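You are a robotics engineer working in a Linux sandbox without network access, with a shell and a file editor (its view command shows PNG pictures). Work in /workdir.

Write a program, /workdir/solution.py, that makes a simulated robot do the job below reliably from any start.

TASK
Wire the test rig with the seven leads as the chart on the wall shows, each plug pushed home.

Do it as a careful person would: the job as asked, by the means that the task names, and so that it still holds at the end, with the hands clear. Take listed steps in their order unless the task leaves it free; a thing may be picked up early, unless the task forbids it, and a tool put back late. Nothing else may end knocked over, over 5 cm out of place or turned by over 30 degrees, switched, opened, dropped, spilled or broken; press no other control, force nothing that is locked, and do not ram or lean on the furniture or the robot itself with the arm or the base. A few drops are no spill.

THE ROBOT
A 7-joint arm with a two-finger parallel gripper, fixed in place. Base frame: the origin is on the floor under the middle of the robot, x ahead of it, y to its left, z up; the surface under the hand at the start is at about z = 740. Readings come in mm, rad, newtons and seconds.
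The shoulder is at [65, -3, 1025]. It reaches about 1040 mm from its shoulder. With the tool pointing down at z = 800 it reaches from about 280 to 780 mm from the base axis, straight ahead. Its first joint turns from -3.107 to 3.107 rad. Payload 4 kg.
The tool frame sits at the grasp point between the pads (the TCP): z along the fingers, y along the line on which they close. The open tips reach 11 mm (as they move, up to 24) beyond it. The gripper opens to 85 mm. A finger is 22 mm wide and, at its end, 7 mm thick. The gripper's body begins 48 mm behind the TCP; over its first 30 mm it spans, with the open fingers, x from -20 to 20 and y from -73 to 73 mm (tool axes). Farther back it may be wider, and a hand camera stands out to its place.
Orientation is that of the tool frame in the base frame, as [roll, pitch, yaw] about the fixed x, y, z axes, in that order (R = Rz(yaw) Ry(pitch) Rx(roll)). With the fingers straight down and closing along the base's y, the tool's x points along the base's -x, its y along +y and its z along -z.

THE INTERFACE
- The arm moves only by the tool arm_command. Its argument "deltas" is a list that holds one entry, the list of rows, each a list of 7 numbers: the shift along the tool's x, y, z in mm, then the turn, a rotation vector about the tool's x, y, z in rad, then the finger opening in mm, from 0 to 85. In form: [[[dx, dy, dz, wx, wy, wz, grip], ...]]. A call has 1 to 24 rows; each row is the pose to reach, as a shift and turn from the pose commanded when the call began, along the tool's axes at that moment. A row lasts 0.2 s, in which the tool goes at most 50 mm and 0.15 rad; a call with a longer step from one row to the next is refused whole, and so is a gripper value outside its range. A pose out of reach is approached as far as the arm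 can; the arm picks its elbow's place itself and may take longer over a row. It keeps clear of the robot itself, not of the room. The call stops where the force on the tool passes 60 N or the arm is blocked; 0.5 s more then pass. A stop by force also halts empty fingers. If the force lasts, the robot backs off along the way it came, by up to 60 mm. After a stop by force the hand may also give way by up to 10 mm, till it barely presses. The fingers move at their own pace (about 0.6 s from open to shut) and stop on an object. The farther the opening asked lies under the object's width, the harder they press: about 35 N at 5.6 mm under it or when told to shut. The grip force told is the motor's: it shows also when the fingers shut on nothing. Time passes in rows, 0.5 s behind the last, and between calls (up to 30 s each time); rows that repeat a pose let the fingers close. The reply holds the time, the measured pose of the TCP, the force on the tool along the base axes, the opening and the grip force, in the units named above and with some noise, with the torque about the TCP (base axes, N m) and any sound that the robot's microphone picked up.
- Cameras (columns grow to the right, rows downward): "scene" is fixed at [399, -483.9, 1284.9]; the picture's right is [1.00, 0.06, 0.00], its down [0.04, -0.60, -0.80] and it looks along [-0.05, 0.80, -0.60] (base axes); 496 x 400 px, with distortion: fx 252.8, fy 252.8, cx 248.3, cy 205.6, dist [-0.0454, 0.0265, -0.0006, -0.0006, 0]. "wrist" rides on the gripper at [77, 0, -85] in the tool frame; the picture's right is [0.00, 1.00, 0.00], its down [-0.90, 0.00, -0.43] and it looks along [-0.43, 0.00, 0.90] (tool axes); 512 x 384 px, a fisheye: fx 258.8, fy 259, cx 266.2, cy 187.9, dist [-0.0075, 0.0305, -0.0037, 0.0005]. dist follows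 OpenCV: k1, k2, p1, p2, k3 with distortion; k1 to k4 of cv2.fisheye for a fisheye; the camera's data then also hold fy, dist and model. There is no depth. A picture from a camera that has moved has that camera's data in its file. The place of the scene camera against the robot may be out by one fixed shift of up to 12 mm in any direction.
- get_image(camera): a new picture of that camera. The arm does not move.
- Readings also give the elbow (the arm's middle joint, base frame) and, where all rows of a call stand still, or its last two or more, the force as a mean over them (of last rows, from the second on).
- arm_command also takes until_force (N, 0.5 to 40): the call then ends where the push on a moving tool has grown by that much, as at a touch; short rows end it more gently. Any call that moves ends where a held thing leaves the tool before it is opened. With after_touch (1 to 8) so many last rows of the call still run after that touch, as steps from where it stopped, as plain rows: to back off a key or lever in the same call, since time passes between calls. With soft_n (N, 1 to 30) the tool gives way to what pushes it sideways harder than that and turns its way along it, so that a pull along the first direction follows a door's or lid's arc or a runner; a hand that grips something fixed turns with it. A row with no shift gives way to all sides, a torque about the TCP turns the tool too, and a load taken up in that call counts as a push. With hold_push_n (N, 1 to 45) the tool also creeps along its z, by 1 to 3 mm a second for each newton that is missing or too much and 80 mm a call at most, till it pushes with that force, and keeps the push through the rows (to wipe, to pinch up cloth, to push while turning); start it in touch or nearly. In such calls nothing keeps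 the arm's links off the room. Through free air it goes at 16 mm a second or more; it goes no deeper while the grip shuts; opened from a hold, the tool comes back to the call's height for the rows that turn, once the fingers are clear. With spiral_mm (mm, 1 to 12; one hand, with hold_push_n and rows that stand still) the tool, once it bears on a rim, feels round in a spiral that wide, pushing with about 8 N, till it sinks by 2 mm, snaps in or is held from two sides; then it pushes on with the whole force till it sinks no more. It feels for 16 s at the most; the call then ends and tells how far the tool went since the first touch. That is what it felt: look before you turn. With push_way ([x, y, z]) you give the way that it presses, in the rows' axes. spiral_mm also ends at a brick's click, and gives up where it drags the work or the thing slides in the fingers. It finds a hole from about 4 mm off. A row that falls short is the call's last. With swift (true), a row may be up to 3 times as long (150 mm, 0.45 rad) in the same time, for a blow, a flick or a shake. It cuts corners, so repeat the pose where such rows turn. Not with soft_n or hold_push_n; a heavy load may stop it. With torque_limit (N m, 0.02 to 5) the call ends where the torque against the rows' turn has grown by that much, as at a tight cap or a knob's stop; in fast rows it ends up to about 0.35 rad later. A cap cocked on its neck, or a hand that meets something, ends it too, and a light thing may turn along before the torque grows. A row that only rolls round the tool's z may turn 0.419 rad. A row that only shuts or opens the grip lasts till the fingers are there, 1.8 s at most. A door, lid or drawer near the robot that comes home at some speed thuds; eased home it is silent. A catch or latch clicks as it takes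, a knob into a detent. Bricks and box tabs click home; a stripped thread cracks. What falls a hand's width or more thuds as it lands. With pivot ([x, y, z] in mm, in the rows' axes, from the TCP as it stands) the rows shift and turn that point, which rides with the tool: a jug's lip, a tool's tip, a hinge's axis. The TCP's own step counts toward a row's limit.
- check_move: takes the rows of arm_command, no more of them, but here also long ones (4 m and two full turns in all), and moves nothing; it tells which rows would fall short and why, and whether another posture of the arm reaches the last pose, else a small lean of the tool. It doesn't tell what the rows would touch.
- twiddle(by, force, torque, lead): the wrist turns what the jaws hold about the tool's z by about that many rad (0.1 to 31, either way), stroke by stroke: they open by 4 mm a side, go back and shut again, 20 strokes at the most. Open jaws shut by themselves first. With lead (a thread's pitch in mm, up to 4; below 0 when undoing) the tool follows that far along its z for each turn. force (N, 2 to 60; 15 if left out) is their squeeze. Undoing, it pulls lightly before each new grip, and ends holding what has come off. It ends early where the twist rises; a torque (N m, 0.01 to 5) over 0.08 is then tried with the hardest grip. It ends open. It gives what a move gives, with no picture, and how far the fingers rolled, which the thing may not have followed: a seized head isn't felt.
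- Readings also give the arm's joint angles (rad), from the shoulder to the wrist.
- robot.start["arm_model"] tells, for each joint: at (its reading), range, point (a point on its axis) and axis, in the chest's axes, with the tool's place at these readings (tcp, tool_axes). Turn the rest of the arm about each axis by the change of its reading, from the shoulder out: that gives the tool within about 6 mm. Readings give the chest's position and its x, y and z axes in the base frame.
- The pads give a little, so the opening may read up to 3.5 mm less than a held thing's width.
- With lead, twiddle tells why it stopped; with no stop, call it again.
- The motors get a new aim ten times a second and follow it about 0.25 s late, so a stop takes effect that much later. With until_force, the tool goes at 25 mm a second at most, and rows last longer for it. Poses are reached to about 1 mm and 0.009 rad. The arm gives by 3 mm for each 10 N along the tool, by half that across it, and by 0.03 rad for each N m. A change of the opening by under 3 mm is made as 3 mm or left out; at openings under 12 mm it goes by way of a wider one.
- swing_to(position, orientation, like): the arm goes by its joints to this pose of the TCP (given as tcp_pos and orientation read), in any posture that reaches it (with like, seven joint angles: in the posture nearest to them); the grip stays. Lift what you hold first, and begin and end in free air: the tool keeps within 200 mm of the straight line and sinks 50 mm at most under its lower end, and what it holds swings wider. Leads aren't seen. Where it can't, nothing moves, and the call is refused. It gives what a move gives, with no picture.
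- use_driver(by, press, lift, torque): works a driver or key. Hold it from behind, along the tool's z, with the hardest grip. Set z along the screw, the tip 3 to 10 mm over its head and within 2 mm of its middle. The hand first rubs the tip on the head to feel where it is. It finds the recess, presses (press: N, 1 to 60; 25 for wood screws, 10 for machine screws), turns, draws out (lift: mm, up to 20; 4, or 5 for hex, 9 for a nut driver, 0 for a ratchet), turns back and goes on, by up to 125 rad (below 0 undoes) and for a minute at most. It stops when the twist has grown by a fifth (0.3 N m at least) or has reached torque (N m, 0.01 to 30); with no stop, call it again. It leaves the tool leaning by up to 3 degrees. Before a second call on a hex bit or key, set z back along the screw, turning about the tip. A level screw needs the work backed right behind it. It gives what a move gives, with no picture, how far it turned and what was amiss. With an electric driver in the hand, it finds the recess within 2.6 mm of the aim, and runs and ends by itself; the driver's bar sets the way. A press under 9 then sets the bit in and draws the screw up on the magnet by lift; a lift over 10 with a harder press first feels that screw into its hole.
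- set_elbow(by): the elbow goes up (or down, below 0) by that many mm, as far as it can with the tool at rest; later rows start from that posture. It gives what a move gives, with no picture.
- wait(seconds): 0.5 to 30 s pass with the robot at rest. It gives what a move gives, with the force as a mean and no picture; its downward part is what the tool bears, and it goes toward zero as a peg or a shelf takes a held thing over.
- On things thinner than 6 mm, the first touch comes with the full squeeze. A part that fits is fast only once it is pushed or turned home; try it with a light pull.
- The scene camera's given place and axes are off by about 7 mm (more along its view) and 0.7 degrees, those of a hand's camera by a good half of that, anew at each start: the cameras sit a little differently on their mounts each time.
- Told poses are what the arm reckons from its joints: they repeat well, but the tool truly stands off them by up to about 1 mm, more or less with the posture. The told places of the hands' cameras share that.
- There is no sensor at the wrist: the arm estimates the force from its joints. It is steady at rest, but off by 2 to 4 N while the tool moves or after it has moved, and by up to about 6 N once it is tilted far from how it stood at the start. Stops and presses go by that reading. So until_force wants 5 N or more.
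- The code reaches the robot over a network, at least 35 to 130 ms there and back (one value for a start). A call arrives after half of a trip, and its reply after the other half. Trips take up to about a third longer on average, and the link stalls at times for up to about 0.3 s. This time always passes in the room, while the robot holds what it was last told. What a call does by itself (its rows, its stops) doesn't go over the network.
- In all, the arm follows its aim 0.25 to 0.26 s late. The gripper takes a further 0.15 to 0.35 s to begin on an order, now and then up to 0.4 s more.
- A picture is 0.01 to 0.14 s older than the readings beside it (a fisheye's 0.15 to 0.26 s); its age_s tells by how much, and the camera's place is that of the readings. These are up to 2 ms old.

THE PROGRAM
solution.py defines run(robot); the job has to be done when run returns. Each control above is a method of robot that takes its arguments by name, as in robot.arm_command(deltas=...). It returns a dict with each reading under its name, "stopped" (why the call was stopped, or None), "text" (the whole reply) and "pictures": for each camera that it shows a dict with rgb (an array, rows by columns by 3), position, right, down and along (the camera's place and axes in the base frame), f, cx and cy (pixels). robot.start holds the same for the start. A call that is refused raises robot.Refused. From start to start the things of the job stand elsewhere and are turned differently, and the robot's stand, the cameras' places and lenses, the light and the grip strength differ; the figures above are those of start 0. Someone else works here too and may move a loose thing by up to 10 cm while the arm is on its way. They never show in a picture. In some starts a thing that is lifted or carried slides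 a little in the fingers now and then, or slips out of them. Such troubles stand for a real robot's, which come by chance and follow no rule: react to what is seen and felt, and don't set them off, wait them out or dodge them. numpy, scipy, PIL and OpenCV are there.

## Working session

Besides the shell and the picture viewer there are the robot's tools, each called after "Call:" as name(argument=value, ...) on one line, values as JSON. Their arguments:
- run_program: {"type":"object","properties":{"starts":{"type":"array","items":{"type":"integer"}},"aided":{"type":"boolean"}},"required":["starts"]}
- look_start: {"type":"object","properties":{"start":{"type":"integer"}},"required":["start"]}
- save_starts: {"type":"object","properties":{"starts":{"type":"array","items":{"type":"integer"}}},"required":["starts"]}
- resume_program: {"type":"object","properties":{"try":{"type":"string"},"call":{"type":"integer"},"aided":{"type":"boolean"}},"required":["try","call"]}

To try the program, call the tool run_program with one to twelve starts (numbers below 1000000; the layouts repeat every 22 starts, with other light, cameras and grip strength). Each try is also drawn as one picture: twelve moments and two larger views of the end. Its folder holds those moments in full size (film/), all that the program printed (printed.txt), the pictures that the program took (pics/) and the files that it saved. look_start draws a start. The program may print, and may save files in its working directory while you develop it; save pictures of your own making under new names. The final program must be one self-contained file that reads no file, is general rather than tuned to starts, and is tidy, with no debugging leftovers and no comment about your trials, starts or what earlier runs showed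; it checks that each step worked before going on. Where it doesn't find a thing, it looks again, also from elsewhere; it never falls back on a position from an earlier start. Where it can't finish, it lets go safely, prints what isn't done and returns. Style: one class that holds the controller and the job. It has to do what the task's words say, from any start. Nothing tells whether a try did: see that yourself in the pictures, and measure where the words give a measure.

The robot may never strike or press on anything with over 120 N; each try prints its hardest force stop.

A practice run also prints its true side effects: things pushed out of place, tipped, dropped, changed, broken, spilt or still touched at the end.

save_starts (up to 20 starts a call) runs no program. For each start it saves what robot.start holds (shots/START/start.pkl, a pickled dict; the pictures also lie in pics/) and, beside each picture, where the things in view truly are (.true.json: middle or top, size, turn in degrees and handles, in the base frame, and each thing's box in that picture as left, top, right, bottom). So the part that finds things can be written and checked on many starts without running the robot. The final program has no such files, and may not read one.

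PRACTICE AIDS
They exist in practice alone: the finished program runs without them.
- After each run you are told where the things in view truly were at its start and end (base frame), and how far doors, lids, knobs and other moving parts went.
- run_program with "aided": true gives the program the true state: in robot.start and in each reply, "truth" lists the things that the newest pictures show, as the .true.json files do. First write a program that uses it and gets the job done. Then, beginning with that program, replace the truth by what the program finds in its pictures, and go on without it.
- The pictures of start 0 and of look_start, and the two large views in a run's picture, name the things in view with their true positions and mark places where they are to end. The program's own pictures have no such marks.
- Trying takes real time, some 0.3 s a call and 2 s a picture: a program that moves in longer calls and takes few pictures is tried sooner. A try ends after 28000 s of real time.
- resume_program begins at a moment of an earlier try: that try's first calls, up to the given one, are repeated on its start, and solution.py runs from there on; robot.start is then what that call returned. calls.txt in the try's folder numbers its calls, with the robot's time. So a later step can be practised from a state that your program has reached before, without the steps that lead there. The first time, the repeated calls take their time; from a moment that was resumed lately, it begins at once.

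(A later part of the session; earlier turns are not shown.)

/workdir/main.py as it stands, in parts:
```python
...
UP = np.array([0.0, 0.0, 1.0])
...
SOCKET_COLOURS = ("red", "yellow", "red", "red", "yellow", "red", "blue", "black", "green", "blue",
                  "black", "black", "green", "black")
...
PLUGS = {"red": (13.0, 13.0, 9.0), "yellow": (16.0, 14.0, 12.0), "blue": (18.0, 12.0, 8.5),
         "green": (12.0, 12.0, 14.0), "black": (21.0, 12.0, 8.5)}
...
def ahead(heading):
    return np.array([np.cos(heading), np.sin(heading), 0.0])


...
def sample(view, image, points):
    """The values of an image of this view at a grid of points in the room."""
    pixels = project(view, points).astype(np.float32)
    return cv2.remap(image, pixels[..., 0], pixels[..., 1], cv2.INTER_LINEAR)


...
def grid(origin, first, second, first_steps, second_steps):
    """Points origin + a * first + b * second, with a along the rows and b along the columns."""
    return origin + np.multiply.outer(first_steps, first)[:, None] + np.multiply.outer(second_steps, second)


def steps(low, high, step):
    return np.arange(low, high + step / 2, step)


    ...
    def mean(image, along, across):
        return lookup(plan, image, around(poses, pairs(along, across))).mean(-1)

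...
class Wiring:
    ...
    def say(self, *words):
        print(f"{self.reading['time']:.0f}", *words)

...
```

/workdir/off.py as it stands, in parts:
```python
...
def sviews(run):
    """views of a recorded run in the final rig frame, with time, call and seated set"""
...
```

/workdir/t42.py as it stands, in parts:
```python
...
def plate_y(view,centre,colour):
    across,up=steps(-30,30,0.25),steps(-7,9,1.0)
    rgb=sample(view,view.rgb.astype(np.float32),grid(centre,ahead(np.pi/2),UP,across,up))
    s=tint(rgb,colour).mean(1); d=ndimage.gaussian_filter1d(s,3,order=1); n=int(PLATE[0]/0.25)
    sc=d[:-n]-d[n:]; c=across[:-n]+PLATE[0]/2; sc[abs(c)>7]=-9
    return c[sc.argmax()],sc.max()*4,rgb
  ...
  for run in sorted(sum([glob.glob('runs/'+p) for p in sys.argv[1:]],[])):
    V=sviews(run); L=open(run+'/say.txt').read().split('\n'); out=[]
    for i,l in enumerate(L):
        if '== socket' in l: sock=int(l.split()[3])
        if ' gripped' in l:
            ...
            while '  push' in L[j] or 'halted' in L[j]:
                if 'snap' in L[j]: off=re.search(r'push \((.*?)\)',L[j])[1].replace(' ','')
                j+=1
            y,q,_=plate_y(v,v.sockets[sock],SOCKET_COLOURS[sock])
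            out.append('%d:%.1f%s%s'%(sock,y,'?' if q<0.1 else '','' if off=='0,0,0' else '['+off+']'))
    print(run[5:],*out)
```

```bash
cd /workdir; cat > t43.py <<'EOF'
from t42 import *
def held_y(view,front,colour):
    w,h,tip=PLUGS[colour]; across=steps(-16,16,0.25); along=steps(-5,-1.5,0.5)
    c=view.tcp+view.tool@front
    rgb=sample(view,view.rgb.astype(np.float32),grid(c+h/2*UP,ahead(np.pi/2),ahead(0),across,along))
    d=np.linalg.norm(ndimage.gaussian_filter1d(np.log(rgb+8).mean(1),2.5,order=1,axis=0),axis=1); n=int(w/0.25)
    sc=np.minimum(d[:-n],d[n:])+0.5*(d[:-n]+d[n:]); y=across[:-n]+w/2; sc[abs(y)>4]=-9
    return c[1]+y[sc.argmax()],y[sc.argmax()]
for run in sorted(sum([glob.glob('runs/'+p) for p in sys.argv[1:]],[])):
    V=sviews(run); L=open(run+'/say.txt').read().split('\n'); out=[]; hs=[]
    for i,l in enumerate(L):
        if '== socket' in l: sock=int(l.split()[3])
        if ' gripped' in l:
            front=np.array(re.search(r'\[(.*)\]',l)[1].split(),float)
            j=i+1
            while j<len(L) and '  push' not in L[j] and 'survey' not in L[j]: j+=1
            if j>=len(L) or '  push' not in L[j]: continue
            v=[v for v in V if v.t<int(L[j].split()[0])][-1]; off='none'
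            while '  push' in L[j] or 'halted' in L[j]:
                if 'snap' in L[j]: off=re.search(r'push \((.*?)\)',L[j])[1].replace(' ','')
                j+=1
            y,q,_=plate_y(v,v.sockets[sock],SOCKET_COLOURS[sock]); hy,h=held_y(v,front,SOCKET_COLOURS[sock]); hs.append(h)
            out.append('%d:%.1f%s%s'%(sock,y-h,'?' if q<0.1 else '','' if off=='0,0,0' else '['+off+']'))
    print(run[5:],'held %.1f+-%.1f'%(np.median(hs),np.std(hs)),*out)
EOF
python3 t43.py '018*' '016*'
```

```text
016_start14 held -0.6+-0.2 0:-0.2 2:0.5 4:0.2 1:0.5 3:0.5 5:0.5 6:0.2 9:0.2? 10:0.5 7:0.8 8:0.2[none] 10:0.5 8:0.5 12:0.8 13:1.0 11:0.0
016_start15 held -0.2+-0.3 13:0.5 11:0.2 9:0.0? 6:-4.5? 5:0.2 3:1.2? 4:0.0? 1:0.0 0:1.0? 2:0.5 10:0.0 7:0.0 8:0.0 12:0.0
016_start18 held -0.2+-0.1 0:0.0 2:0.2 7:0.0 10:0.2 9:0.0 6:-0.2 3:0.0 5:0.0 4:0.2 1:0.2 11:-0.2 13:0.0 12:-0.2 8:0.0
016_start19 held -0.2+-0.2 0:0.5 2:0.5 13:0.0 11:0.0 12:0.0 8:0.5 7:0.5 10:0.0? 9:0.5 6:0.8 5:0.5 3:0.2 1:0.5 4:0.2
016_start21 held -0.8+-0.2 9:0.2? 6:1.0? 3:0.5 5:0.5 4:0.5 1:0.0 0:0.8 2:0.8 10:0.5 7:1.0 13:0.8 11:0.5 12:0.8 8:0.8
016_start23 held -0.4+-0.2 5:0.2 3:0.2 4:0.2 1:0.8 0:0.0 2:0.5 13:0.2 11:0.0 12:0.0 8:0.0 7:0.5 10:0.2 9:0.2 6:0.2
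016_start24 held 0.4+-0.2 0:-0.2 2:-0.2 5:-0.2 3:-0.2 1:-0.2 4:0.0 7:-0.5? 10:-0.2 9:-0.2 6:-0.5 13:-0.2 11:-0.5 8:0.0 12:0.0
016_start26 held 1.8+-0.2 3:-1.0? 5:-1.5 1:-2.5[0,-3,0] 4:-1.5 0:-2.5 2:-2.0? 10:-1.0 7:-0.8 8:0.0 12:1.0 10:-0.2 6:-0.2 9:0.8 13:-0.8 11:-6.8?
018_start28 held -0.5+-0.3 7:0.5 10:0.5 9:1.5 6:0.2 3:1.0 5:1.8 4:0.2 1:0.8 0:0.5 2:0.2 13:0.2 11:0.2 8:0.2 12:0.2
018_start31 held -1.8+-0.2 3:2.0 5:2.2 4:1.0[0,2.5,0] 1:2.2 0:2.0 2:1.5 10:1.8[0,2.5,0] 7:1.8 6:1.5?[0,2.5,0] 9:1.2 12:1.5 8:1.8[0,2.5,0] 13:1.2 11:2.2
018_start32 held -0.5+-0.3 7:0.5 10:0.8 9:0.8 6:1.2 5:0.0 3:-0.2 4:0.0 1:-0.8 0:-0.5 2:1.0 8:0.8 12:1.2 13:0.8 11:1.5
018_start35 held -0.2+-0.3 7:0.5 10:-0.2 6:-4.5? 9:-0.8 5:0.5 3:0.0 4:0.2 1:1.2 0:1.5? 2:0.2 12:0.2 8:0.0 13:1.2 11:0.0
018_start36 held 0.0+-0.2 0:0.0 2:0.8 4:0.8 1:1.0 3:0.2 5:0.0 6:0.2 9:0.8? 10:1.0 7:0.5 8:-0.8 12:-0.2 13:0.8 11:-0.2[none] 11:-0.5
018_start37 held 0.0+-0.3 9:0.0 6:1.0 5:0.0 3:0.0? 4:-0.2? 1:0.8 0:-0.2? 2:0.2? 10:0.0 7:1.0 13:0.2 11:0.0 8:-0.5?[0,2.5,0] 12:0.5
018_start45 held 0.2+-0.4 5:0.0 3:0.0 4:-0.2 1:-0.8 0:0.2 2:0.0 13:-1.0 11:0.5 12:0.2 8:-0.8 10:-0.5 7:-2.5 9:-0.2 6:-0.8
018_start48 held 0.8+-0.2 3:-0.5 5:-1.0 1:-1.0 4:-0.8 0:-1.2 2:-0.2? 10:-1.2 7:-0.8 8:-0.5 12:-0.2 6:-1.5 9:-0.2 13:-1.0 11:-0.2
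```

```bash
cd /workdir && ls && wc -l src/*.py && cat src/a_base.py
```

```text
__pycache__
a1.txt
brief.py
build.py
cal2.pkl
calls.py
closeviews.py
dev.py
e1.py
e2.py
e3.py
e4.py
ed.py
exp1.py
geo.py
held.py
init.pkl
kin.py
main.py
mont.py
odd.py
off.py
pics
pics.py
pushes.py
runs
shots
solution.py
src
src_v1
src_v2
src_v3
src_v4
src_v5
start0
t1.py
t10.py
t11.py
t12.py
t13.py
t14.py
t15.py
t16.py
t17.py
t18.py
t19.py
t2.py
t20.py
t21.py
t22.py
t23.py
t24.py
t25.py
t26.py
t27.py
t28.py
t29.py
t3.py
t30.py
t31.py
t32.py
t33.py
t34.py
t35.py
t36.py
t37.py
t38.py
t39.py
t4.py
t40.py
t41.py
t42.py
t43.py
t5.py
t6.py
t7.py
t8.py
t9.py
truth.py
v
v10.pkl
  235 src/a_base.py
   94 src/b_rig.py
   50 src/c_chart.py
  222 src/d_plugs.py
  153 src/e_plan.py
  562 src/z_ctrl.py
 1316 total
"""Wires the test rig with its seven leads, as the chart on the wall shows.

Lengths are in mm and angles in rad. Once the rig is found, everything is reckoned in the rig
frame: x points into the front panels (they are the plane x = 0), y to the left, z up from the floor.
"""
from contextlib import suppress
from functools import lru_cache
from itertools import combinations, permutations
from types import SimpleNamespace

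import cv2
import numpy as np
from scipy import ndimage
from scipy.optimize import least_squares
from scipy.spatial.transform import Rotation

rad = np.radians
UP = np.array([0.0, 0.0, 1.0])

# The rig: its sockets from left to right, each in the middle of a coloured plate.
TABLE_Z = 740.0
SOCKET_Z = 780.0
PLATE = np.array([32.0, 23.0])
PLATE_CORNERS = np.array([[0, y, z] for y in (-0.5, 0.5) for z in (-0.5, 0.5)])
SOCKET_NAMES = ("hub DC IN", "hub NET", "supply OUT 1", "supply OUT 2", "console NET", "console DC IN",
                "console USB", "console VIDEO", "console AUDIO", "analyser USB", "analyser IN",
                "analyser OUT", "monitor AUDIO", "monitor VIDEO")
SOCKET_COLOURS = ("red", "yellow", "red", "red", "yellow", "red", "blue", "black", "green", "blue",
                  "black", "black", "green", "black")
SOCKET_Y = 365.0 - np.cumsum([0, 49, 78, 53, 80, 47, 48, 49, 48, 63, 48, 50, 67, 52])
# Devices as (left side, right side, top).
DEVICES = ((392, 288, 807), (274, 149, 843), (132, -114, 808), (-125, -271, 828), (-285, -401, 905))
WALL_X = 200.0
TABLE_X, TABLE_Y = (-328.0, 0.0), (-408.0, 412.0)

# The leads: width and height of a plug's body, and the length of its metal tip.
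PLUGS = {"red": (13.0, 13.0, 9.0), "yellow": (16.0, 14.0, 12.0), "blue": (18.0, 12.0, 8.5),
         "green": (12.0, 12.0, 14.0), "black": (21.0, 12.0, 8.5)}
COLOURS = list(PLUGS)
BODY = 30.0
CABLE = 368.0
STRIDE = 6.0
# A gripped plug is drawn this far back before it is lifted, so that no cable stays on its nose.
DRAW = 26.0
# With the TCP this high, the fingers are beyond the reach of a lead that is plugged in.
FREE_Z = 985.0
# Ways to offer a plug that may have lain askew when it was gripped: nose up (degrees), to the left, up.
OFFERS = ((0, 0, 0), (0, -2.5, 0), (0, 2.5, 0), (6, 0, 0), (-6, 0, -3), (13, 0, 0), (0, 0, -3), (0, 0, 3), (-11, 0, -5.5), (19, 0, 0))

# The hand, in tool axes.
CAMERA = np.array([77.0, 0.0, -85.0])
FINGER_END = 24.0
FINGER_HALF = 11.0
WRIST_BEHIND = 309.5
SAG, NOD = 0.35, 0.0025
SHOULDER = np.array([60.0, 0.0, 1025.0])
UPPER_ARM, FOREARM = 420.0, 315.0


# ---------------------------------------------------------------- geometry and the camera

def ahead(heading):
    return np.array([np.cos(heading), np.sin(heading), 0.0])


def turned(heading):
    return np.column_stack([ahead(heading), ahead(heading + np.pi / 2), UP])


def wrap(angle):
    return (angle + np.pi) % (2 * np.pi) - np.pi


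def ramp(value, low, high):
    return np.clip((value - low) / (high - low), 0.0, 1.0)


def hand_axes(heading, tilt):
    """Tool axes with the fingers `tilt` off the vertical towards `heading`, the camera in front."""
    x = np.cos(tilt) * ahead(heading) + np.sin(tilt) * UP
    z = np.sin(tilt) * ahead(heading) - np.cos(tilt) * UP
    return np.column_stack([x, np.cross(z, x), z])


def box(xs, ys, zs):
    return np.array([[x, y, z] for x in xs for y in ys for z in zs], float)


def gripper_parts(opening):
    """The palm, and the pad, carrier and two links of each finger, as convex parts in tool axes."""
    y = opening / 2
    end = FINGER_END - 57 + np.sqrt(57 ** 2 - (y - 5) ** 2)
    crank = 0.58 - np.arcsin((y - 5) / 57)
    knuckle_y, knuckle_z = 31 + 32 * np.cos(crank), -85 + 32 * np.sin(crank)
    finger = [box((-11, 11), (y, y + 7.5), (end, end - 38)),
              np.vstack([box((-8, 8), (y, y + 12.5), (end - 10, end - 38)), box((-8, 8), (y + 15,), (end - 38,))]),
              np.vstack([box((-19, 19), (y + 1, y + 14), (end - 46,)), box((-19, 19), (7, 19), (-85,)),
                         box((-8, 8), (y + 25,), (end - 48,))]),
              np.vstack([box((-14, 14), (y + 18, y + 31), (end - 50,)),
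                         box((-14, 14), (knuckle_y + 7,), (knuckle_z + 4, knuckle_z - 7)), box((-14, 14), (25,), (-85,))])]
    palm = np.vstack([box((-20, 20), (-30, 30), (-55,)), box((-33, 33), (-33, 33), (-90,))])
    return [palm] + [part * [1, side, 1] for part in finger for side in (1, -1)]


def pose(place, heading, tilt):
    return SimpleNamespace(place=np.array(place, float), heading=heading, tilt=tilt)


def between(start, end, step):
    """Poses along the straight way from one pose to another, at most a step apart, without the first."""
    shift, turn, nod = end.place - start.place, end.heading - start.heading, end.tilt - start.tilt
    count = int(max(1, np.ceil(np.linalg.norm(shift) / step), np.ceil(np.hypot(turn, nod) / 0.12)))
    return [pose(start.place + share * shift, start.heading + share * turn, start.tilt + share * nod)
            for share in np.arange(1, count + 1) / count]


def shifted(start, shift):
    return pose(start.place + shift, start.heading, start.tilt)


def drawn_back(start, distance):
    """The pose that lies this far back along the fingers."""
    return shifted(start, -distance * hand_axes(start.heading, start.tilt)[:, 2])


@lru_cache(maxsize=None)
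def hand_points(opening):
    """Points all over the hand, in tool axes, and the margin that each needs (some for the cameras)."""
    housings = [np.vstack([box((96,), (-22, 22), (-76,)), box((58,), (-22, 22), (-94,)), box((107,), (-22, 22), (-99, -117))]),
                box((-58, 78), (-48, 48), (-150, -190)), box((-58,), (-22, 22), (-75, -125))]
    points = [np.unique(np.vstack([(part[:, None] * share + part * (1 - share)).reshape(-1, 3)
                                   for part in parts for share in (0.25, 0.5)]).round(1), axis=0)
              for parts in (gripper_parts(opening), housings)]
    return np.vstack(points), np.repeat([0.0, 10.0], [len(part) for part in points])


def seated_box(socket):
    """The lowest and the highest corner of the plug in a socket, with its boot."""
    width, height, _ = PLUGS[SOCKET_COLOURS[socket]]
    return [0, SOCKET_Y[socket], SOCKET_Z] + np.array([[-BODY - 8, -width / 2, -height / 2], [0, width / 2, height / 2]])


def clearance(target, opening, seated=()):
    """How far the hand stays from the devices, the wall and the plugs in these sockets (up to 30)."""
    points, margins = hand_points(round(opening))
    points = target.place + points @ hand_axes(target.heading, target.tilt).T
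    obstacles = [((0, right, 0), (WALL_X, left, top)) for left, right, top in DEVICES]
    obstacles += [((WALL_X, -2000, 0), (2000, 2000, 2000)), *map(seated_box, seated)]
    near = points[:, 0] > -75
    return min((np.linalg.norm(points[near] - np.clip(points[near], *corners), axis=1) - margins[near]).min(initial=30.0)
               for corners in obstacles)


def posture(place, axes):
    """Joint angles that bring the tool to a pose in the base frame with the elbow up."""
    wrist = place - WRIST_BEHIND * axes[:, 2] - SHOULDER
    reach = np.linalg.norm(wrist)
    turn = np.arctan2(wrist[1], wrist[0])
    lean = np.arccos(wrist[2] / reach) - np.arccos(np.clip((UPPER_ARM ** 2 + reach ** 2 - FOREARM ** 2) / (2 * UPPER_ARM * reach), -1, 1))
    bend = np.arccos(np.clip((reach ** 2 - UPPER_ARM ** 2 - FOREARM ** 2) / (2 * UPPER_ARM * FOREARM), -1, 1))
    roll, pitch, spin = (Rotation.from_euler("ZY", [turn, lean + bend]).inv() * Rotation.from_matrix(axes * [-1, -1, 1])).as_euler("ZYZ")
    return np.array([turn, lean, 0.0, bend, -roll, pitch, -spin])


def camera_pose(place, heading, tilt):
    """The pose of the hand that brings its camera to `place`."""
    return pose(np.array(place, float) - hand_axes(heading, tilt) @ CAMERA, heading, tilt)


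def mount(view, error):
    """Sets a view's camera from its told place and the mounting error (shift, turn; camera axes)."""
    view.place = view.told_place + view.told_axes @ error[:3]
    view.axes = view.told_axes @ Rotation.from_rotvec(error[3:]).as_matrix()


def project(view, points):
    """Pixels at which the fisheye camera sees the points."""
    x, y, z = np.moveaxis((points - view.place) @ view.axes, -1, 0)
    off = np.hypot(x, y) + 1e-9
    angle = np.arctan2(off, z)
    scale = angle * np.polyval([*view.dist[::-1], 1.0], angle * angle) / off
    return np.stack([x * scale, y * scale], -1) * view.focal + view.centre


def sample(view, image, points):
    """The values of an image of this view at a grid of points in the room."""
    pixels = project(view, points).astype(np.float32)
    return cv2.remap(image, pixels[..., 0], pixels[..., 1], cv2.INTER_LINEAR)


def in_sight(view, points):
    """Which points of a grid lie in the picture and aren't hidden by the hand."""
    return sample(view, view.clear, points) > 0.5


def outline(view, parts):
    """A mask of the pixels covered by these convex parts, each given by its corners."""
    mask = np.zeros(view.rgb.shape[:2], np.uint8)
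    for corners in parts:
        cv2.fillConvexPoly(mask, cv2.convexHull(np.round(project(view, corners)).astype(np.int32)), 1)
    return mask


def unhidden(view, seated):
    """A mask of the pixels inside the lens's circle that show neither the fingers nor a seated plug."""
    plugs = [box(*seated_box(socket).T) for socket in seated]
    hidden = outline(view, [view.tcp + part @ view.tool.T for part in gripper_parts(view.opening)]
                     + [corners for corners in plugs if ((corners - view.place) @ view.axes[:, 2] > 20).all()])
    rows, columns = np.indices(hidden.shape)
    hidden[np.hypot(columns - view.centre[0], rows - view.centre[1]) > 268] = 1
    hidden[[0, -1]] = hidden[:, [0, -1]] = 1
    return 1 - cv2.dilate(hidden, np.ones((5, 5), np.uint8)).astype(np.float32)


def grid(origin, first, second, first_steps, second_steps):
    """Points origin + a * first + b * second, with a along the rows and b along the columns."""
    return origin + np.multiply.outer(first_steps, first)[:, None] + np.multiply.outer(second_steps, second)


def steps(low, high, step):
    return np.arange(low, high + step / 2, step)


def chroma(rgb, blur=0.7):
    """Per pixel: log red/green, log green/blue and log brightness."""
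    red, green, blue = np.moveaxis(np.log(cv2.GaussianBlur(rgb.astype(np.float32), (0, 0), blur) + 8), -1, 0)
    return np.stack([red - green, green - blue, (red + green + blue) / 3], -1)


def tint(rgb, colour):
    """Per pixel: how strongly it tends towards a lead's colour."""
    a, b, light = np.moveaxis(chroma(rgb, 1.0), -1, 0)
    return {"red": a, "yellow": b + a / 2, "blue": -a - b, "green": b / 2 - a, "black": -light - 0.8 * (a + b)}[colour]
```

```bash
cd /workdir && sed -n 1,420p src/z_ctrl.py
```

```text
class Wiring:
    """The controller and the job."""

    def __init__(self, robot):
        self.robot = robot
        self.reading = robot.start
        self.origin, self.frame = np.zeros(3), np.eye(3)
        self.mount_error = np.zeros(6)
        self.opening = 85.0
        self.heard = ""
        self.at = None
        self.aim_place, self.aim_axes = self.measured()
        self.sockets, self.links = None, []
        self.seated = set()
        self.loose = []
        self.phantoms = []
        self.expected = {}
        self.held = None
        self.tries = np.zeros(len(SOCKET_Y))
        self.balked = set()

    # ------------------------------------------------------------ moving and looking

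    def measured(self):
        """Place and axes of the tool in the working frame."""
        axes = Rotation.from_euler("xyz", self.reading["orientation"]).as_matrix()
        return (np.array(self.reading["tcp_pos"]) - self.origin) @ self.frame, self.frame.T @ axes

    def force(self):
        return np.array(self.reading.get("mean force", self.reading["contact_force"])) @ self.frame

    def set_frame(self, origin, heading):
        """Moves the working frame to this origin and heading, both given in the present one."""
        axes = turned(heading)
        self.origin, self.frame = self.origin + self.frame @ origin, self.frame @ axes
        self.aim_place, self.aim_axes = (self.aim_place - origin) @ axes, axes.T @ self.aim_axes
        self.at = pose(self.aim_place, wrap(self.at.heading - heading), self.at.tilt)

    def in_base(self, target):
        return self.origin + self.frame @ target.place, self.frame @ hand_axes(target.heading, target.tilt)

    def possible(self, targets, opening):
        """Whether the arm reaches all these poses, with room for the hand."""
        for target in targets:
            place, axes = self.in_base(target)
            reach = np.linalg.norm(place - WRIST_BEHIND * axes[:, 2] - SHOULDER)
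            if not 255 < reach < 715 or abs(target.heading) > rad(105) or clearance(target, opening, self.seated) < 2.5:
                return False
        return True

    def swing(self, target):
        """Goes by the joints to a pose in free air, with the elbow up and the wrist untwisted."""
        place, axes = self.in_base(target)
        self.reading = self.robot.swing_to(position=place.tolist(), like=posture(place, axes).tolist(),
                                           orientation=Rotation.from_matrix(axes).as_euler("xyz").tolist())
        self.at, self.aim_place, self.aim_axes = target, target.place, hand_axes(target.heading, target.tilt)

    def move(self, *targets, opening=None, step=48.0, rest=0, **options):
        """Goes through the poses in straight lines. Returns False if it was stopped or fell short.

        If there are rows of rest at the end, the fingers move only then.
        """
        path = [point for start, end in zip((self.at, *targets), targets) for point in between(start, end, step)]
        openings = [self.opening if opening is None or rest else opening] * len(path)
        self.opening = self.opening if opening is None else opening
        path = list(zip(path, openings)) + [(path[-1], self.opening)] * rest
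        for first in range(0, len(path), 24):
            part = path[first:first + 24]
            rows = [[*(point.place - self.aim_place) @ self.aim_axes,
                     *Rotation.from_matrix(self.aim_axes.T @ hand_axes(point.heading, point.tilt)).as_rotvec(),
                     width] for point, width in part]
            self.reading = self.robot.arm_command(deltas=[np.array(rows).tolist()], **options)
            self.heard += "".join(line for line in self.reading["text"].split("\n") if line.startswith("heard"))
            if self.reading["stopped"] or "out of reach" in self.reading["text"]:
                self.resync()
                self.say("halted", self.at.place.round(), self.reading["stopped"], [l for l in self.reading["text"].split("\n") if "reach" in l])
                return False
            self.at = part[-1][0]
            self.aim_place, self.aim_axes = self.at.place, hand_axes(self.at.heading, self.at.tilt)
        return True

    def resync(self):
        """Takes the measured pose for the commanded one, as the robot does after a stop."""
        self.aim_place, self.aim_axes = self.measured()
        self.at = pose(self.aim_place, np.arctan2(self.aim_axes[0, 1], -self.aim_axes[1, 1]),
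                       np.arctan2(self.aim_axes[2, 0], -self.aim_axes[2, 2]))

    def route(self, target, opening=0):
        """Poses that lead to a pose through free air, by a way that keeps the hand off the devices."""
        back = [[shifted(end, [min(0, x - end.place[0]), 0, 0]) for end in (self.at, target)] for x in (-110, -170)]
        over = [shifted(end, max(0, 960 - end.place[2]) * UP) for end in (self.at, target)]
        for stops in ([], *back, over):
            points = [point for start, end in zip((self.at, *stops), (*stops, target)) for point in between(start, end, 20)]
            gaps = [clearance(point, max(self.opening, opening)) for point in (self.at, *points)]
            if min(gaps) >= min(12, gaps[0] - 0.5, gaps[-1] - 0.5):
                break
        return [*stops, target]

    def travel(self, target, opening=None, **options):
        if not self.move(*self.route(target, opening or 0), opening=opening, **options):
            raise RuntimeError(self.reading["stopped"] or "a pose was out of reach")

    def view_of(self, picture):
        left, _, right = np.linalg.svd(np.column_stack([picture["right"], picture["down"], picture["along"]]))
        tcp, tool = self.measured()
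        view = SimpleNamespace(
            rgb=picture["rgb"], focal=np.array([picture["f"], picture["fy"]]), dist=list(picture["dist"]),
            centre=np.array([picture["cx"], picture["cy"]]), tcp=tcp, tool=tool, opening=self.reading["width"],
            told_place=(np.array(picture["position"]) - self.origin) @ self.frame, told_axes=self.frame.T @ left @ right)
        mount(view, self.mount_error)
        view.clear = unhidden(view, self.seated)
        return view

    def look(self, target=None, opening=None):
        """Goes to the pose, if any, comes to rest and takes a picture with the hand's camera."""
        if target:
            self.travel(target, opening, rest=2)
        return self.view_of(self.robot.get_image(camera="wrist")["pictures"]["wrist"])

    def overlook(self, y, x=-160.0):
        """Takes a picture from high above the table, and there brings a twisted arm back into its usual posture."""
        targets = [camera_pose([x + shift, y, 1085], 0, rad(20)) for shift in (0, -40, 40, -80)]
        target = next((target for target in targets if self.possible([target], 0)), targets[0])
        arrived = self.move(*self.route(target), opening=0, rest=2)
        if not arrived and (self.at.place[2] < 940 or "force" in str(self.reading["stopped"])):
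            raise RuntimeError("the way up was barred")
        twist = self.reading["joint angles"] - posture(*self.in_base(target))
        if not arrived or max(abs(twist[[0, 2]]).max() / 2, abs(twist[4:]).max()) > 0.6:
            for shift in ([0, 0, 0], [60, 0, 80], [0, 120, 40], [0, -120, 40]):
                with suppress(self.robot.Refused):
                    self.swing(shifted(target, shift))
                    self.move(target, rest=1)
                    break
        return self.look()

    def say(self, *words):
        print(f"{self.reading['time']:.0f}", *words)

    # ------------------------------------------------------------ getting to know the rig

    def find_rig(self):
        """Finds the rig, measures its sockets and calibrates the hand's camera on them."""
        middle = search_rig(self.view_of(self.reading["pictures"]["wrist"]))[1]
        towards = np.arctan2(middle[1], middle[0])
        for azimuth in (towards, towards + 0.4, towards - 0.4, 0.0, 0.8, -0.8, 1.6, -1.6):
            self.origin, self.frame = np.zeros(3), np.eye(3)
            self.swing(camera_pose(430 * ahead(azimuth) + 1110 * UP, azimuth, rad(25)))
            heading, middle, score = search_rig(self.look())
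            if score < 3:
                continue
            self.set_frame(middle - SOCKET_Z * UP, heading)
            views = []
            for y in (290, 100, -100, -290):
                views.append(self.overlook(y))
                views += [self.look(camera_pose([0, y, 965] - 125 * ahead(yaw), yaw, rad(30))) for yaw in rad([28, -28])]
            rig = fit_rig(views)
            self.say("rig", rig.mount_error[:3].round(1), rig.seen, round(rig.misfit, 2))
            if (rig.seen > 1).sum() >= 11 and rig.misfit < 0.5:
                self.set_frame(rig.origin, rig.heading)
                self.mount_error, self.sockets = rig.mount_error, rig.sockets
                return
            self.overlook(0)
        raise RuntimeError("the rig was not found")

    def find_links(self):
        """Reads from the chart which sockets belong together."""
        self.overlook(0)
        for x, y, z in ((-30, 0, 1150), (-10, 60, 1180), (-10, -60, 1180), (10, 0, 1150)):
            self.links = read_chart(self.look(camera_pose([x, y, z], 0, rad(68))))
            if self.links:
                return
        raise RuntimeError("the chart could not be read")

    # ------------------------------------------------------------ choosing what to do next

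    def partner(self, socket):
        return next(sum(link) - socket for link in self.links if socket in link)

    def open_sockets(self, colour):
        return [k for k, own in enumerate(SOCKET_COLOURS) if own == colour and k not in self.seated]

    def survey(self, colours):
        """Finds the loose plugs of these colours: where they were last seen, else from more places.

        Returns the views, and whether they show more loose plugs than there should be.
        """
        stations = [(y, -160) for y in np.copysign(1, self.at.place[1]) * np.array([270, 0, -270])]
        known = [plug.spot[1] for plug in self.loose if plug.colour in colours]
        first = [(y, x) for y, x in stations if not known or min(abs(y - np.array(known))) <= 140]
        others = [station for station in stations if station not in first] + [(-370, -120), (-135, -220), (135, -220), (370, -120)]
        wanted = {colour: len(self.open_sockets(colour)) for colour in colours}
        views, found = [], []
        for y, x in first + others:
            views.append(self.overlook(y, x))
            found = distinct(found + [plug for plug in find_plugs(views[-1], colours)
                                      if not any(same_plug(plug, phantom) for phantom in self.phantoms)])
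            plugs = [plug for colour in colours for plug in [p for p in found if p.colour == colour][:wanted[colour]]]
            if len(views) >= len(first) and sum(plug.score > 1.05 for plug in plugs) == sum(wanted.values()):
                break
        self.loose = plugs + [plug for plug in self.loose if plug.colour not in colours]
        self.say("survey", len(views), " ".join("%s(%d,%d,%d,%.1f)" % (p.colour[:3], *p.spot, np.degrees(p.heading), p.score) for p in plugs))
        return views, sum(plug.score > 1.15 for plug in found) > sum(plug.score > 1.15 for plug in plugs)

    def ends(self, colour):
        """The loose plugs of a colour, the sockets that wait for a begun lead, and where all those leads' ends are."""
        plugs = [plug for plug in self.loose if plug.colour == colour]
        begun = [k for k in self.open_sockets(colour) if self.partner(k) in self.seated]
        return plugs, begun, [where(plug) for plug in plugs] + [np.array([-BODY / 2, SOCKET_Y[self.partner(k)], 0]) for k in begun]

    def leads(self, views, colour):
        """The unfinished leads of a colour, each as a list of its loose ends: a plug and the socket for it.

        Which ends belong together is told by their cables, and by where the plugs lay before.
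        """
        plugs, begun, ends = self.ends(colour)
        free = self.open_sockets(colour)
        if len(plugs) < len(free):
            return []
        costs = join_costs(cable_evidence(views, colour, bool(begun)), ends) if len(ends) > 2 else np.zeros((2, 2))
        options = []
        for joined in pairings(list(range(len(ends)))):
            if any(i >= len(plugs) for i, _ in joined):
                continue
            leads = [[(plugs[i], begun[j - len(plugs)])] for i, j in joined if j >= len(plugs)]
            whole = sorted(([plugs[i], plugs[j]] for i, j in joined if j < len(plugs)), key=lambda lead: -lead[0].spot[1] - lead[1].spot[1])
            for (first, second), link in zip(whole, [link for link in self.links if set(link) <= set(free)]):
                left = ahead(first.heading + np.pi / 2) + ahead(second.heading + np.pi / 2)
                leads.append(list(zip((first, second) if (first.spot - second.spot) @ left[:2] > 0 else (second, first), link)))
            strayed = sum(min(np.linalg.norm(plug.spot - self.expected.get(socket, plug.spot)), 100) for lead in leads for plug, socket in lead)
            options.append((sum(costs[pair] for pair in joined) + 0.15 * strayed, leads))
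        self.say("pairs", colour, sorted(round(min(999, cost)) for cost, _ in options))
        leads = min(options, key=lambda option: option[0])[1]
        self.expected.update((socket, plug.spot) for lead in leads for plug, socket in lead)
        return leads

    def hidden_plug(self, views, colour):
        """Where a plug that no view shows should be, going by the cable that leads to no other end; or None."""
        ends = self.ends(colour)[2]
        if not ends:
            return None
        plan = cable_evidence(views, colour, True)
        route = trace(plan, ends[join_costs(plan, ends).min(1).argmax()], [], 0.8 * CABLE)[-1][1]
        heading = np.arctan2(*(route[-1] - route[-3])[::-1])
        return SimpleNamespace(colour=colour, spot=route[-1] + 24 * ahead(heading)[:2], heading=heading, score=0.0)

    def next_end(self):
        """The plug and socket to do next. A begun lead is finished first, unless it keeps giving trouble."""
        free = [k for k in range(len(SOCKET_Y)) if k not in self.seated]
        begun = [k for k in free if self.partner(k) in self.seated and self.tries[k] < 6]
        colours = [colour for colour in COLOURS if any(SOCKET_COLOURS[k] == colour for k in begun or free)]
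        views, surplus = self.survey(colours)
        if surplus and not self.inspect():
            return self.next_end()
        leads = [lead for colour in colours for lead in self.leads(views, colour)]
        if not leads:
            self.tries[begun] += 2
            self.phantoms = []
            guess = self.hidden_plug(views, colours[0])
            if guess:
                self.tug(guess)
            raise RuntimeError(f"a {colours[0]} plug was not found")
        rank = [(max(self.tries[socket] // 6 for _, socket in lead), len(lead)) for lead in leads]
        leads = [lead for lead, own in zip(leads, rank) if own == min(rank)]
        lead = leads[lead_order(leads, [hanging_route(lead[0][1], self.partner(lead[0][1])) for lead in leads])[0]]
        finished = [hanging_route(*link) for link in self.links if set(link) <= self.seated]
        if len(lead) == 2 and trouble(*lead[::-1], finished) + self.tries[lead[1][1]] / 4 < trouble(*lead, finished) + self.tries[lead[0][1]] / 4:
            return lead[1]
        return lead[0]

    # ------------------------------------------------------------ handling a plug

    def holding(self, front, heading, pitch=0.0):
        """The hand's pose that brings the middle of the held plug's front to this place, its nose raised by `pitch`."""
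        tilt = self.held.tilt + pitch
        return pose(front - hand_axes(heading, tilt) @ self.held.front, heading, tilt)

    def held_front(self):
        place, axes = self.measured()
        return place + axes @ self.held.front

    def find_again(self, plug, view):
        """The plug as this view shows it, or None."""
        near = [other for other in find_plugs(view, [plug.colour], plug.spot - 25, plug.spot + 25)
                if np.linalg.norm(other.spot - plug.spot) < 15 and abs(wrap(other.heading - plug.heading)) < 0.5]
        return refine(max(near, key=lambda other: other.score - np.linalg.norm(other.spot - plug.spot) / 25)) if near else None

    def reach_down(self, target, opening, by_way_of=()):
        """Comes in along the fingers, by feel; through the poses on the way, if any, they stay shut.

        Returns whether the hand got there.
        """
        self.travel(drawn_back([*by_way_of, target][0], 55), 0 if by_way_of else opening, step=20)
        if by_way_of:
            if not self.move(*by_way_of, until_force=10):
                return False
            self.move(self.at, opening=opening, rest=3)
        self.move(target, until_force=8)
        return self.measured()[0][2] < target.place[2] + 2.5

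    def pinch(self):
        """Shuts the fingers and returns the width of what they hold."""
        self.move(self.at, opening=0, rest=3)
        return self.reading["width"]

    def slip_away(self, target):
        """Moves the empty hand by feel, and shakes off a cable that clings to the fingers."""
        start = self.at
        for limit, side in ((8, 1), (8, -1), (12, 1), (12, -1), (20, 0), (35, 0)):
            if self.move(target, until_force=limit) or not self.reading["stopped"]:
                return
            self.look()  # DEV
            way = start.place - self.at.place
            slack = shifted(self.at, way * min(1, 40 / (np.linalg.norm(way) + 1e-9)))
            loose = pose(slack.place + 15 * side * ahead(slack.heading + np.pi / 2), slack.heading, rad(-5))
            self.move(loose if self.possible([loose], self.opening) else slack, until_force=limit + 5)
            self.say("shed", self.at.place.round(), round(np.degrees(self.at.tilt)), self.force().round())

    def let_go(self, opening):
        """Opens the fingers and takes them beyond the reach of the leads. Returns a view from on the way."""
        self.move(self.at, opening=opening, rest=3)
        self.held = None
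        self.slip_away(drawn_back(self.at, 75))
        view = self.look()
        x, y, z = self.at.place
        self.slip_away(pose([np.clip(x - 70, -200, -140), y, max(z, FREE_Z)], self.at.heading, min(self.at.tilt, rad(20))))
        return view

    def pick(self, plug, grip):
        """Grips the plug and lifts it out from under any cables. Returns False, with the hand empty and clear, if that fails."""
        width, height, _ = PLUGS[plug.colour]
        target = grip_pose(plug, grip.tilt, grip.back, grip.aside)
        if self.reach_down(target, grip.opening, detour(plug, grip)) and abs(self.pinch() - width) < 1.5:
            place, axes = self.measured()
            front = np.append(around(where(plug), [(BODY / 2, 0)])[0], TABLE_Z + height / 2)
            self.held = SimpleNamespace(plug=plug, tilt=grip.tilt, front=(front - place) @ axes * [1, 0, 1])
            self.say("gripped", self.reading["width"], self.reading["finger_force"], self.held.front.round(1))
            if grip.entry: self.look()  # DEV
            back = turned(plug.heading)[:, :2] @ np.subtract(grip.entry or (0, 0), (DRAW, 0))
            self.move(shifted(self.at, back + 6 * UP), shifted(self.at, back + 60 * UP), until_force=15)
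            return True
        self.say("missed", self.reading["width"])
        self.look()  # DEV
        self.let_go(min(grip.opening, self.reading["width"] + 14))
        return False

    def put_back(self):
        """Lays the held plug down where it came from."""
        plug = self.held.plug
        width, height, _ = PLUGS[plug.colour]
        front = np.append(around(where(plug), [(BODY / 2 - DRAW, 0)])[0], TABLE_Z + height / 2 + 0.5)
        target = self.holding(front, plug.heading)
        if self.at.place[0] > -75:
            self.move(shifted(self.at, [-25, 0, 20]), until_force=20)
        self.move(*self.route(shifted(target, 60 * UP)), until_force=20)
        self.move(shifted(self.at, (target.place[2] - self.at.place[2]) * UP), until_force=6)
        self.let_go(width + 10)

    def tug(self, plug):
        """Pinches the plug's cable and draws the plug out to a free place."""
        self.phantoms = []
        behind = plug.spot - 60 * ahead(plug.heading)[:2]
        plug.view = self.overlook(np.clip(behind[1], -370, 370), np.clip(behind[0], -220, -90))
        if plug.score:
            plug = self.find_again(plug, plug.view)
        if not plug:
            return
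        plan = surroundings(plug, self.seated)
        for (*spot, along), tilt in pairs(pinches(plan), rad([5, 20, 35])):
            heading = along if abs(along) < rad(100) else wrap(along + np.pi)
            target = fingertip_pose(spot + FINGER_HALF * ahead(heading)[:2], heading, tilt, 1.3)
            back = -35 * ahead(along)
            goal = free_place(plug, plan, np.array(spot), back[:2])
            turn = np.clip(np.clip(plug.heading, -0.8, 0.8) - plug.heading, -rad(90) - heading, rad(90) - heading)
            lever = np.append(plug.spot, 0) - target.place * [1, 1, 0]
            final = pose(np.append(goal, target.place[2] + 3) - turned(turn) @ lever, heading + turn, tilt)
            if self.possible([drawn_back(end, distance) for end in (target, final) for distance in (0, 25, 75)], 18):
                break
        else:
            raise RuntimeError(f"there is no way to get at a {plug.colour} plug")
        self.say("tug", plug.spot.round(), "pinch", np.round([*spot, np.degrees(along), np.degrees(tilt)]), "goal", goal.round())
        self.travel(drawn_back(target, 75), 16, rest=1)
        self.look()  # DEV
        if self.reach_down(target, 16) and 1 < self.pinch() < 9:
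            self.say("pinched", self.reading["width"])
            if not self.move(shifted(target, back + 4 * UP), shifted(target, back + 20 * UP), shifted(final, 17 * UP), until_force=10):
                slack = (target.place - self.at.place) * [1, 1, 0]
                self.move(shifted(self.at, slack * min(1, 25 / (np.linalg.norm(slack) + 1e-9))), step=20)
            self.move(shifted(self.at, (final.place[2] - self.at.place[2]) * UP), until_force=8)
        self.let_go(18)

    def push(self, socket, pitch, offset):
        """Pushes the held plug at the socket, harder step by step. Returns whether it snapped home.

        The wrist sags and nods under the load, so the aim allows for both and gives way to what is felt from the side.
        """
        tip = PLUGS[self.held.plug.colour][2]
        mouth = self.sockets[socket] + [-tip, *offset]
        self.move(self.holding(mouth - [6, 0, 0], 0, pitch), step=10, rest=2)
        mouth = mouth + np.clip(mouth - self.held_front(), -1.5, 1.5) * [0, 1, 1]
        idle, self.heard = self.force(), ""
        depth, give = 0.0, np.zeros(3)
        for travel in np.arange(tip - 2, tip + 34, 4):
            snapped = "snap" in self.heard
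            strain = max(0, travel - max(depth, tip - 4.5))
            going = self.move(self.holding(mouth + give + [travel, 0, SAG * strain], 0, pitch + NOD * strain), step=4, rest=2)
            depth, load = self.held_front()[0] - mouth[0], idle - self.force()
            give -= load * [0, 0.2, 0.15]
            self.say("  push", (round(np.degrees(pitch)), *offset), travel, round(depth, 1), load.round(), self.reading["width"], self.heard)
            if snapped or not going or load[0] > 46 or depth > tip + 6 or (load[0] > 21 and (depth < tip - 6.5 or "snap" in self.heard)):
                break
        if "snap" in self.heard:
            self.move(self.holding(mouth + [min(depth, tip), 0, 0], 0, pitch), step=8)
            return True
        self.move(self.holding(mouth - [12, 0, 0], 0, pitch), step=10)
        return False

    def plug_in(self, socket):
        """Carries the held plug to its socket and pushes it home; lays it back if it won't go in."""
        width, _, tip = PLUGS[self.held.plug.colour]
        before = self.holding(self.sockets[socket] + [-tip - 25, 0, 20], 0)
```

```bash
cd /workdir && sed -n 416,570p src/z_ctrl.py
```

```text
    def plug_in(self, socket):
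        """Carries the held plug to its socket and pushes it home; lays it back if it won't go in."""
        width, _, tip = PLUGS[self.held.plug.colour]
        before = self.holding(self.sockets[socket] + [-tip - 25, 0, 20], 0)
        arrived = self.move(*self.route(before), until_force=min(15 + 5 * self.tries[socket], 35))
        self.look()  # DEV
        for degrees, *offset in OFFERS if arrived else ():
            if self.reading["width"] < width - 2:
                raise RuntimeError("a plug slipped out of the fingers")
            home = self.holding(self.sockets[socket] + [0, *offset], 0, rad(degrees))
            if degrees and not self.possible([home, drawn_back(home, 75)], width + 10):
                continue
            if self.push(socket, rad(degrees), offset):
                self.seated.add(socket)
                self.loose = [other for other in self.loose if not same_plug(other, self.held.plug)]
                self.phantoms = []
                self.check(self.let_go(width + 10), [socket], 3.5)
                return
        self.balked ^= {socket}
        self.put_back()

    def homes(self, socket):
        """The poses, from upright to flat, in which the hand has room to hold a plug that is home in this socket."""
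        plug = SimpleNamespace(spot=self.sockets[socket, :2] - [BODY / 2, 0], heading=0.0)
        homes = [shifted(grip_pose(plug, tilt), (SOCKET_Z - TABLE_Z - 6) * UP) for tilt in rad([15, 25, 35, 45])]
        opening = PLUGS[SOCKET_COLOURS[socket]][0] + 10
        return [home for home in homes if self.possible([shifted(home, [2, 0, 0]), drawn_back(home, 75)], opening)]

    def grip_for(self, plug, socket):
        """The best grip for which the hand has room, or None. A flat hand pushes best, an upright one needs least room."""
        plan = surroundings(plug, self.seated)
        liked = rad(45 if socket in self.balked else 35)
        options = [grip for home in self.homes(socket) for grip in grips(plug, home.tilt, plan)]
        for grip in sorted(options, key=lambda grip: grip.cost + abs(grip.tilt - liked) + 0.4 * np.isclose(grip.tilt, rad(25))):
            target = grip_pose(plug, grip.tilt, grip.back, grip.aside)
            lifted, first = shifted(target, 30 * UP - DRAW * ahead(plug.heading)), detour(plug, grip)[:1]
            way = [drawn_back(end, distance) for end in first or [target] for distance in (0, 15, 30, 55)]
            if self.possible([target, lifted], grip.opening) and self.possible(way, 0 if first else grip.opening):
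                return grip
        return None

    def serve(self, plug, socket):
        """Brings a plug to its socket, or else draws it to where it is easier to take."""
        opening = PLUGS[plug.colour][0] + 14
        stations = [drawn_back(grip_pose(plug, tilt), 70) for tilt in rad([20, 35, 45])]
        station = next((station for station in stations if self.possible([station], opening)), None)
        self.say("== socket", socket, plug.colour, "tilt", station and round(np.degrees(station.tilt)))
        if station:
            seen = self.find_again(plug, self.look(station, opening))
            if not seen:
                self.say("not there")
                self.phantoms.append(plug)
                return
            plug, grip = seen, self.grip_for(seen, socket)
            self.say("plug", plug.spot.round(1), round(np.degrees(plug.heading)), grip and [round(float(v), 2) for k, v in vars(grip).items() if k != 'entry'])
            if grip and grip.entry: self.say('entry', grip.entry)  # DEV
            if grip and grip.blocked < 1.2 + 0.6 * self.tries[socket] and self.pick(plug, grip):
                self.plug_in(socket)
                return
        self.tug(plug)

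    # ------------------------------------------------------------ checking the work

    def press(self, socket, out):
        """Feels for a plug that stands `out` from its socket and presses it home. Returns a view of it; None if it isn't there."""
        width, _, tip = PLUGS[SOCKET_COLOURS[socket]]
        target = shifted(self.homes(socket)[0], [-np.clip(out, 0, tip) if np.isfinite(out) else 0, 0, 0])
        self.travel(drawn_back(target, 75), width + 14, rest=1)
        there = self.reach_down(target, width + 14) and abs(self.pinch() - width) < 1.5
        if there:
            self.move(shifted(self.at, (tip + 25) * np.array([1, 0, SAG])), until_force=22)
        view = self.let_go(width + 10)
        return view if there else None

    def check(self, view, sockets, tolerance=2.0):
        """Sees from above that these plugs are home. Presses those that stand out and strikes off those that are gone."""
        for socket in sockets:
            own = view
            for _ in range(2):
                out = standoff(own, self.sockets[socket], SOCKET_COLOURS[socket])
                self.say("out", socket, round(out, 1))
                if -3.5 < out < tolerance:
                    break
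                own = self.press(socket, out)
                if not own:
                    self.seated.discard(socket)
                    break

    def inspect(self):
        """Checks all plugs that were seated. Returns whether they still are."""
        before = sorted(self.seated)
        stations = np.copysign(1, self.at.place[1]) * steps(320, -320, -128) - 15
        for y in stations:
            sockets = [socket for socket in before if stations[abs(stations - SOCKET_Y[socket]).argmin()] == y]
            if sockets:
                self.check(self.look(camera_pose([-35, y, 990], 0, rad(20))), sockets)
        return len(self.seated) == len(before)

    # ------------------------------------------------------------ the job

    def recover(self):
        """Lays down what the hand holds, if anything, and draws it up and away."""
        if self.held and self.reading["width"] > 8:
            self.put_back()
        elif self.at.place[2] < 930:
            self.let_go(np.clip(self.reading["width"] + 10, 20, 85))
        self.held = None
        self.move(shifted(self.at, [min(0, -150 - self.at.place[0]), 0, max(0, 980 - self.at.place[2])]), step=30)

    def wire(self):
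        """Seats plug after plug, until all are found home or the patience is used up."""
        shaken = False
        for _ in range(70):
            try:
                if shaken:
                    shaken = False
                    self.inspect()
                elif len(self.seated) < len(SOCKET_Y):
                    plug, socket = self.next_end()
                    try:
                        self.serve(plug, socket)
                    finally:
                        self.tries[socket] += 1
                elif self.inspect():
                    break
            except (RuntimeError, self.robot.Refused) as error:
                print(f"Setback: {error}")
                shaken = True
                self.recover()
        self.recover()

    def work(self):
        try:
            self.find_rig()
            self.find_links()
            self.wire()
            for y in np.copysign(1, self.at.place[1]) * np.array([270, 0, -270]):  # DEV
                self.overlook(y)  # DEV
        except (RuntimeError, self.robot.Refused) as error:
            print(f"Stopped: {error}")
        undone = [name for socket, name in enumerate(SOCKET_NAMES) if socket not in self.seated]
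        print(f"Not plugged in: {', '.join(undone)}" if undone else "All seven leads are plugged in.")


def run(robot):
    Wiring(robot).work()
```

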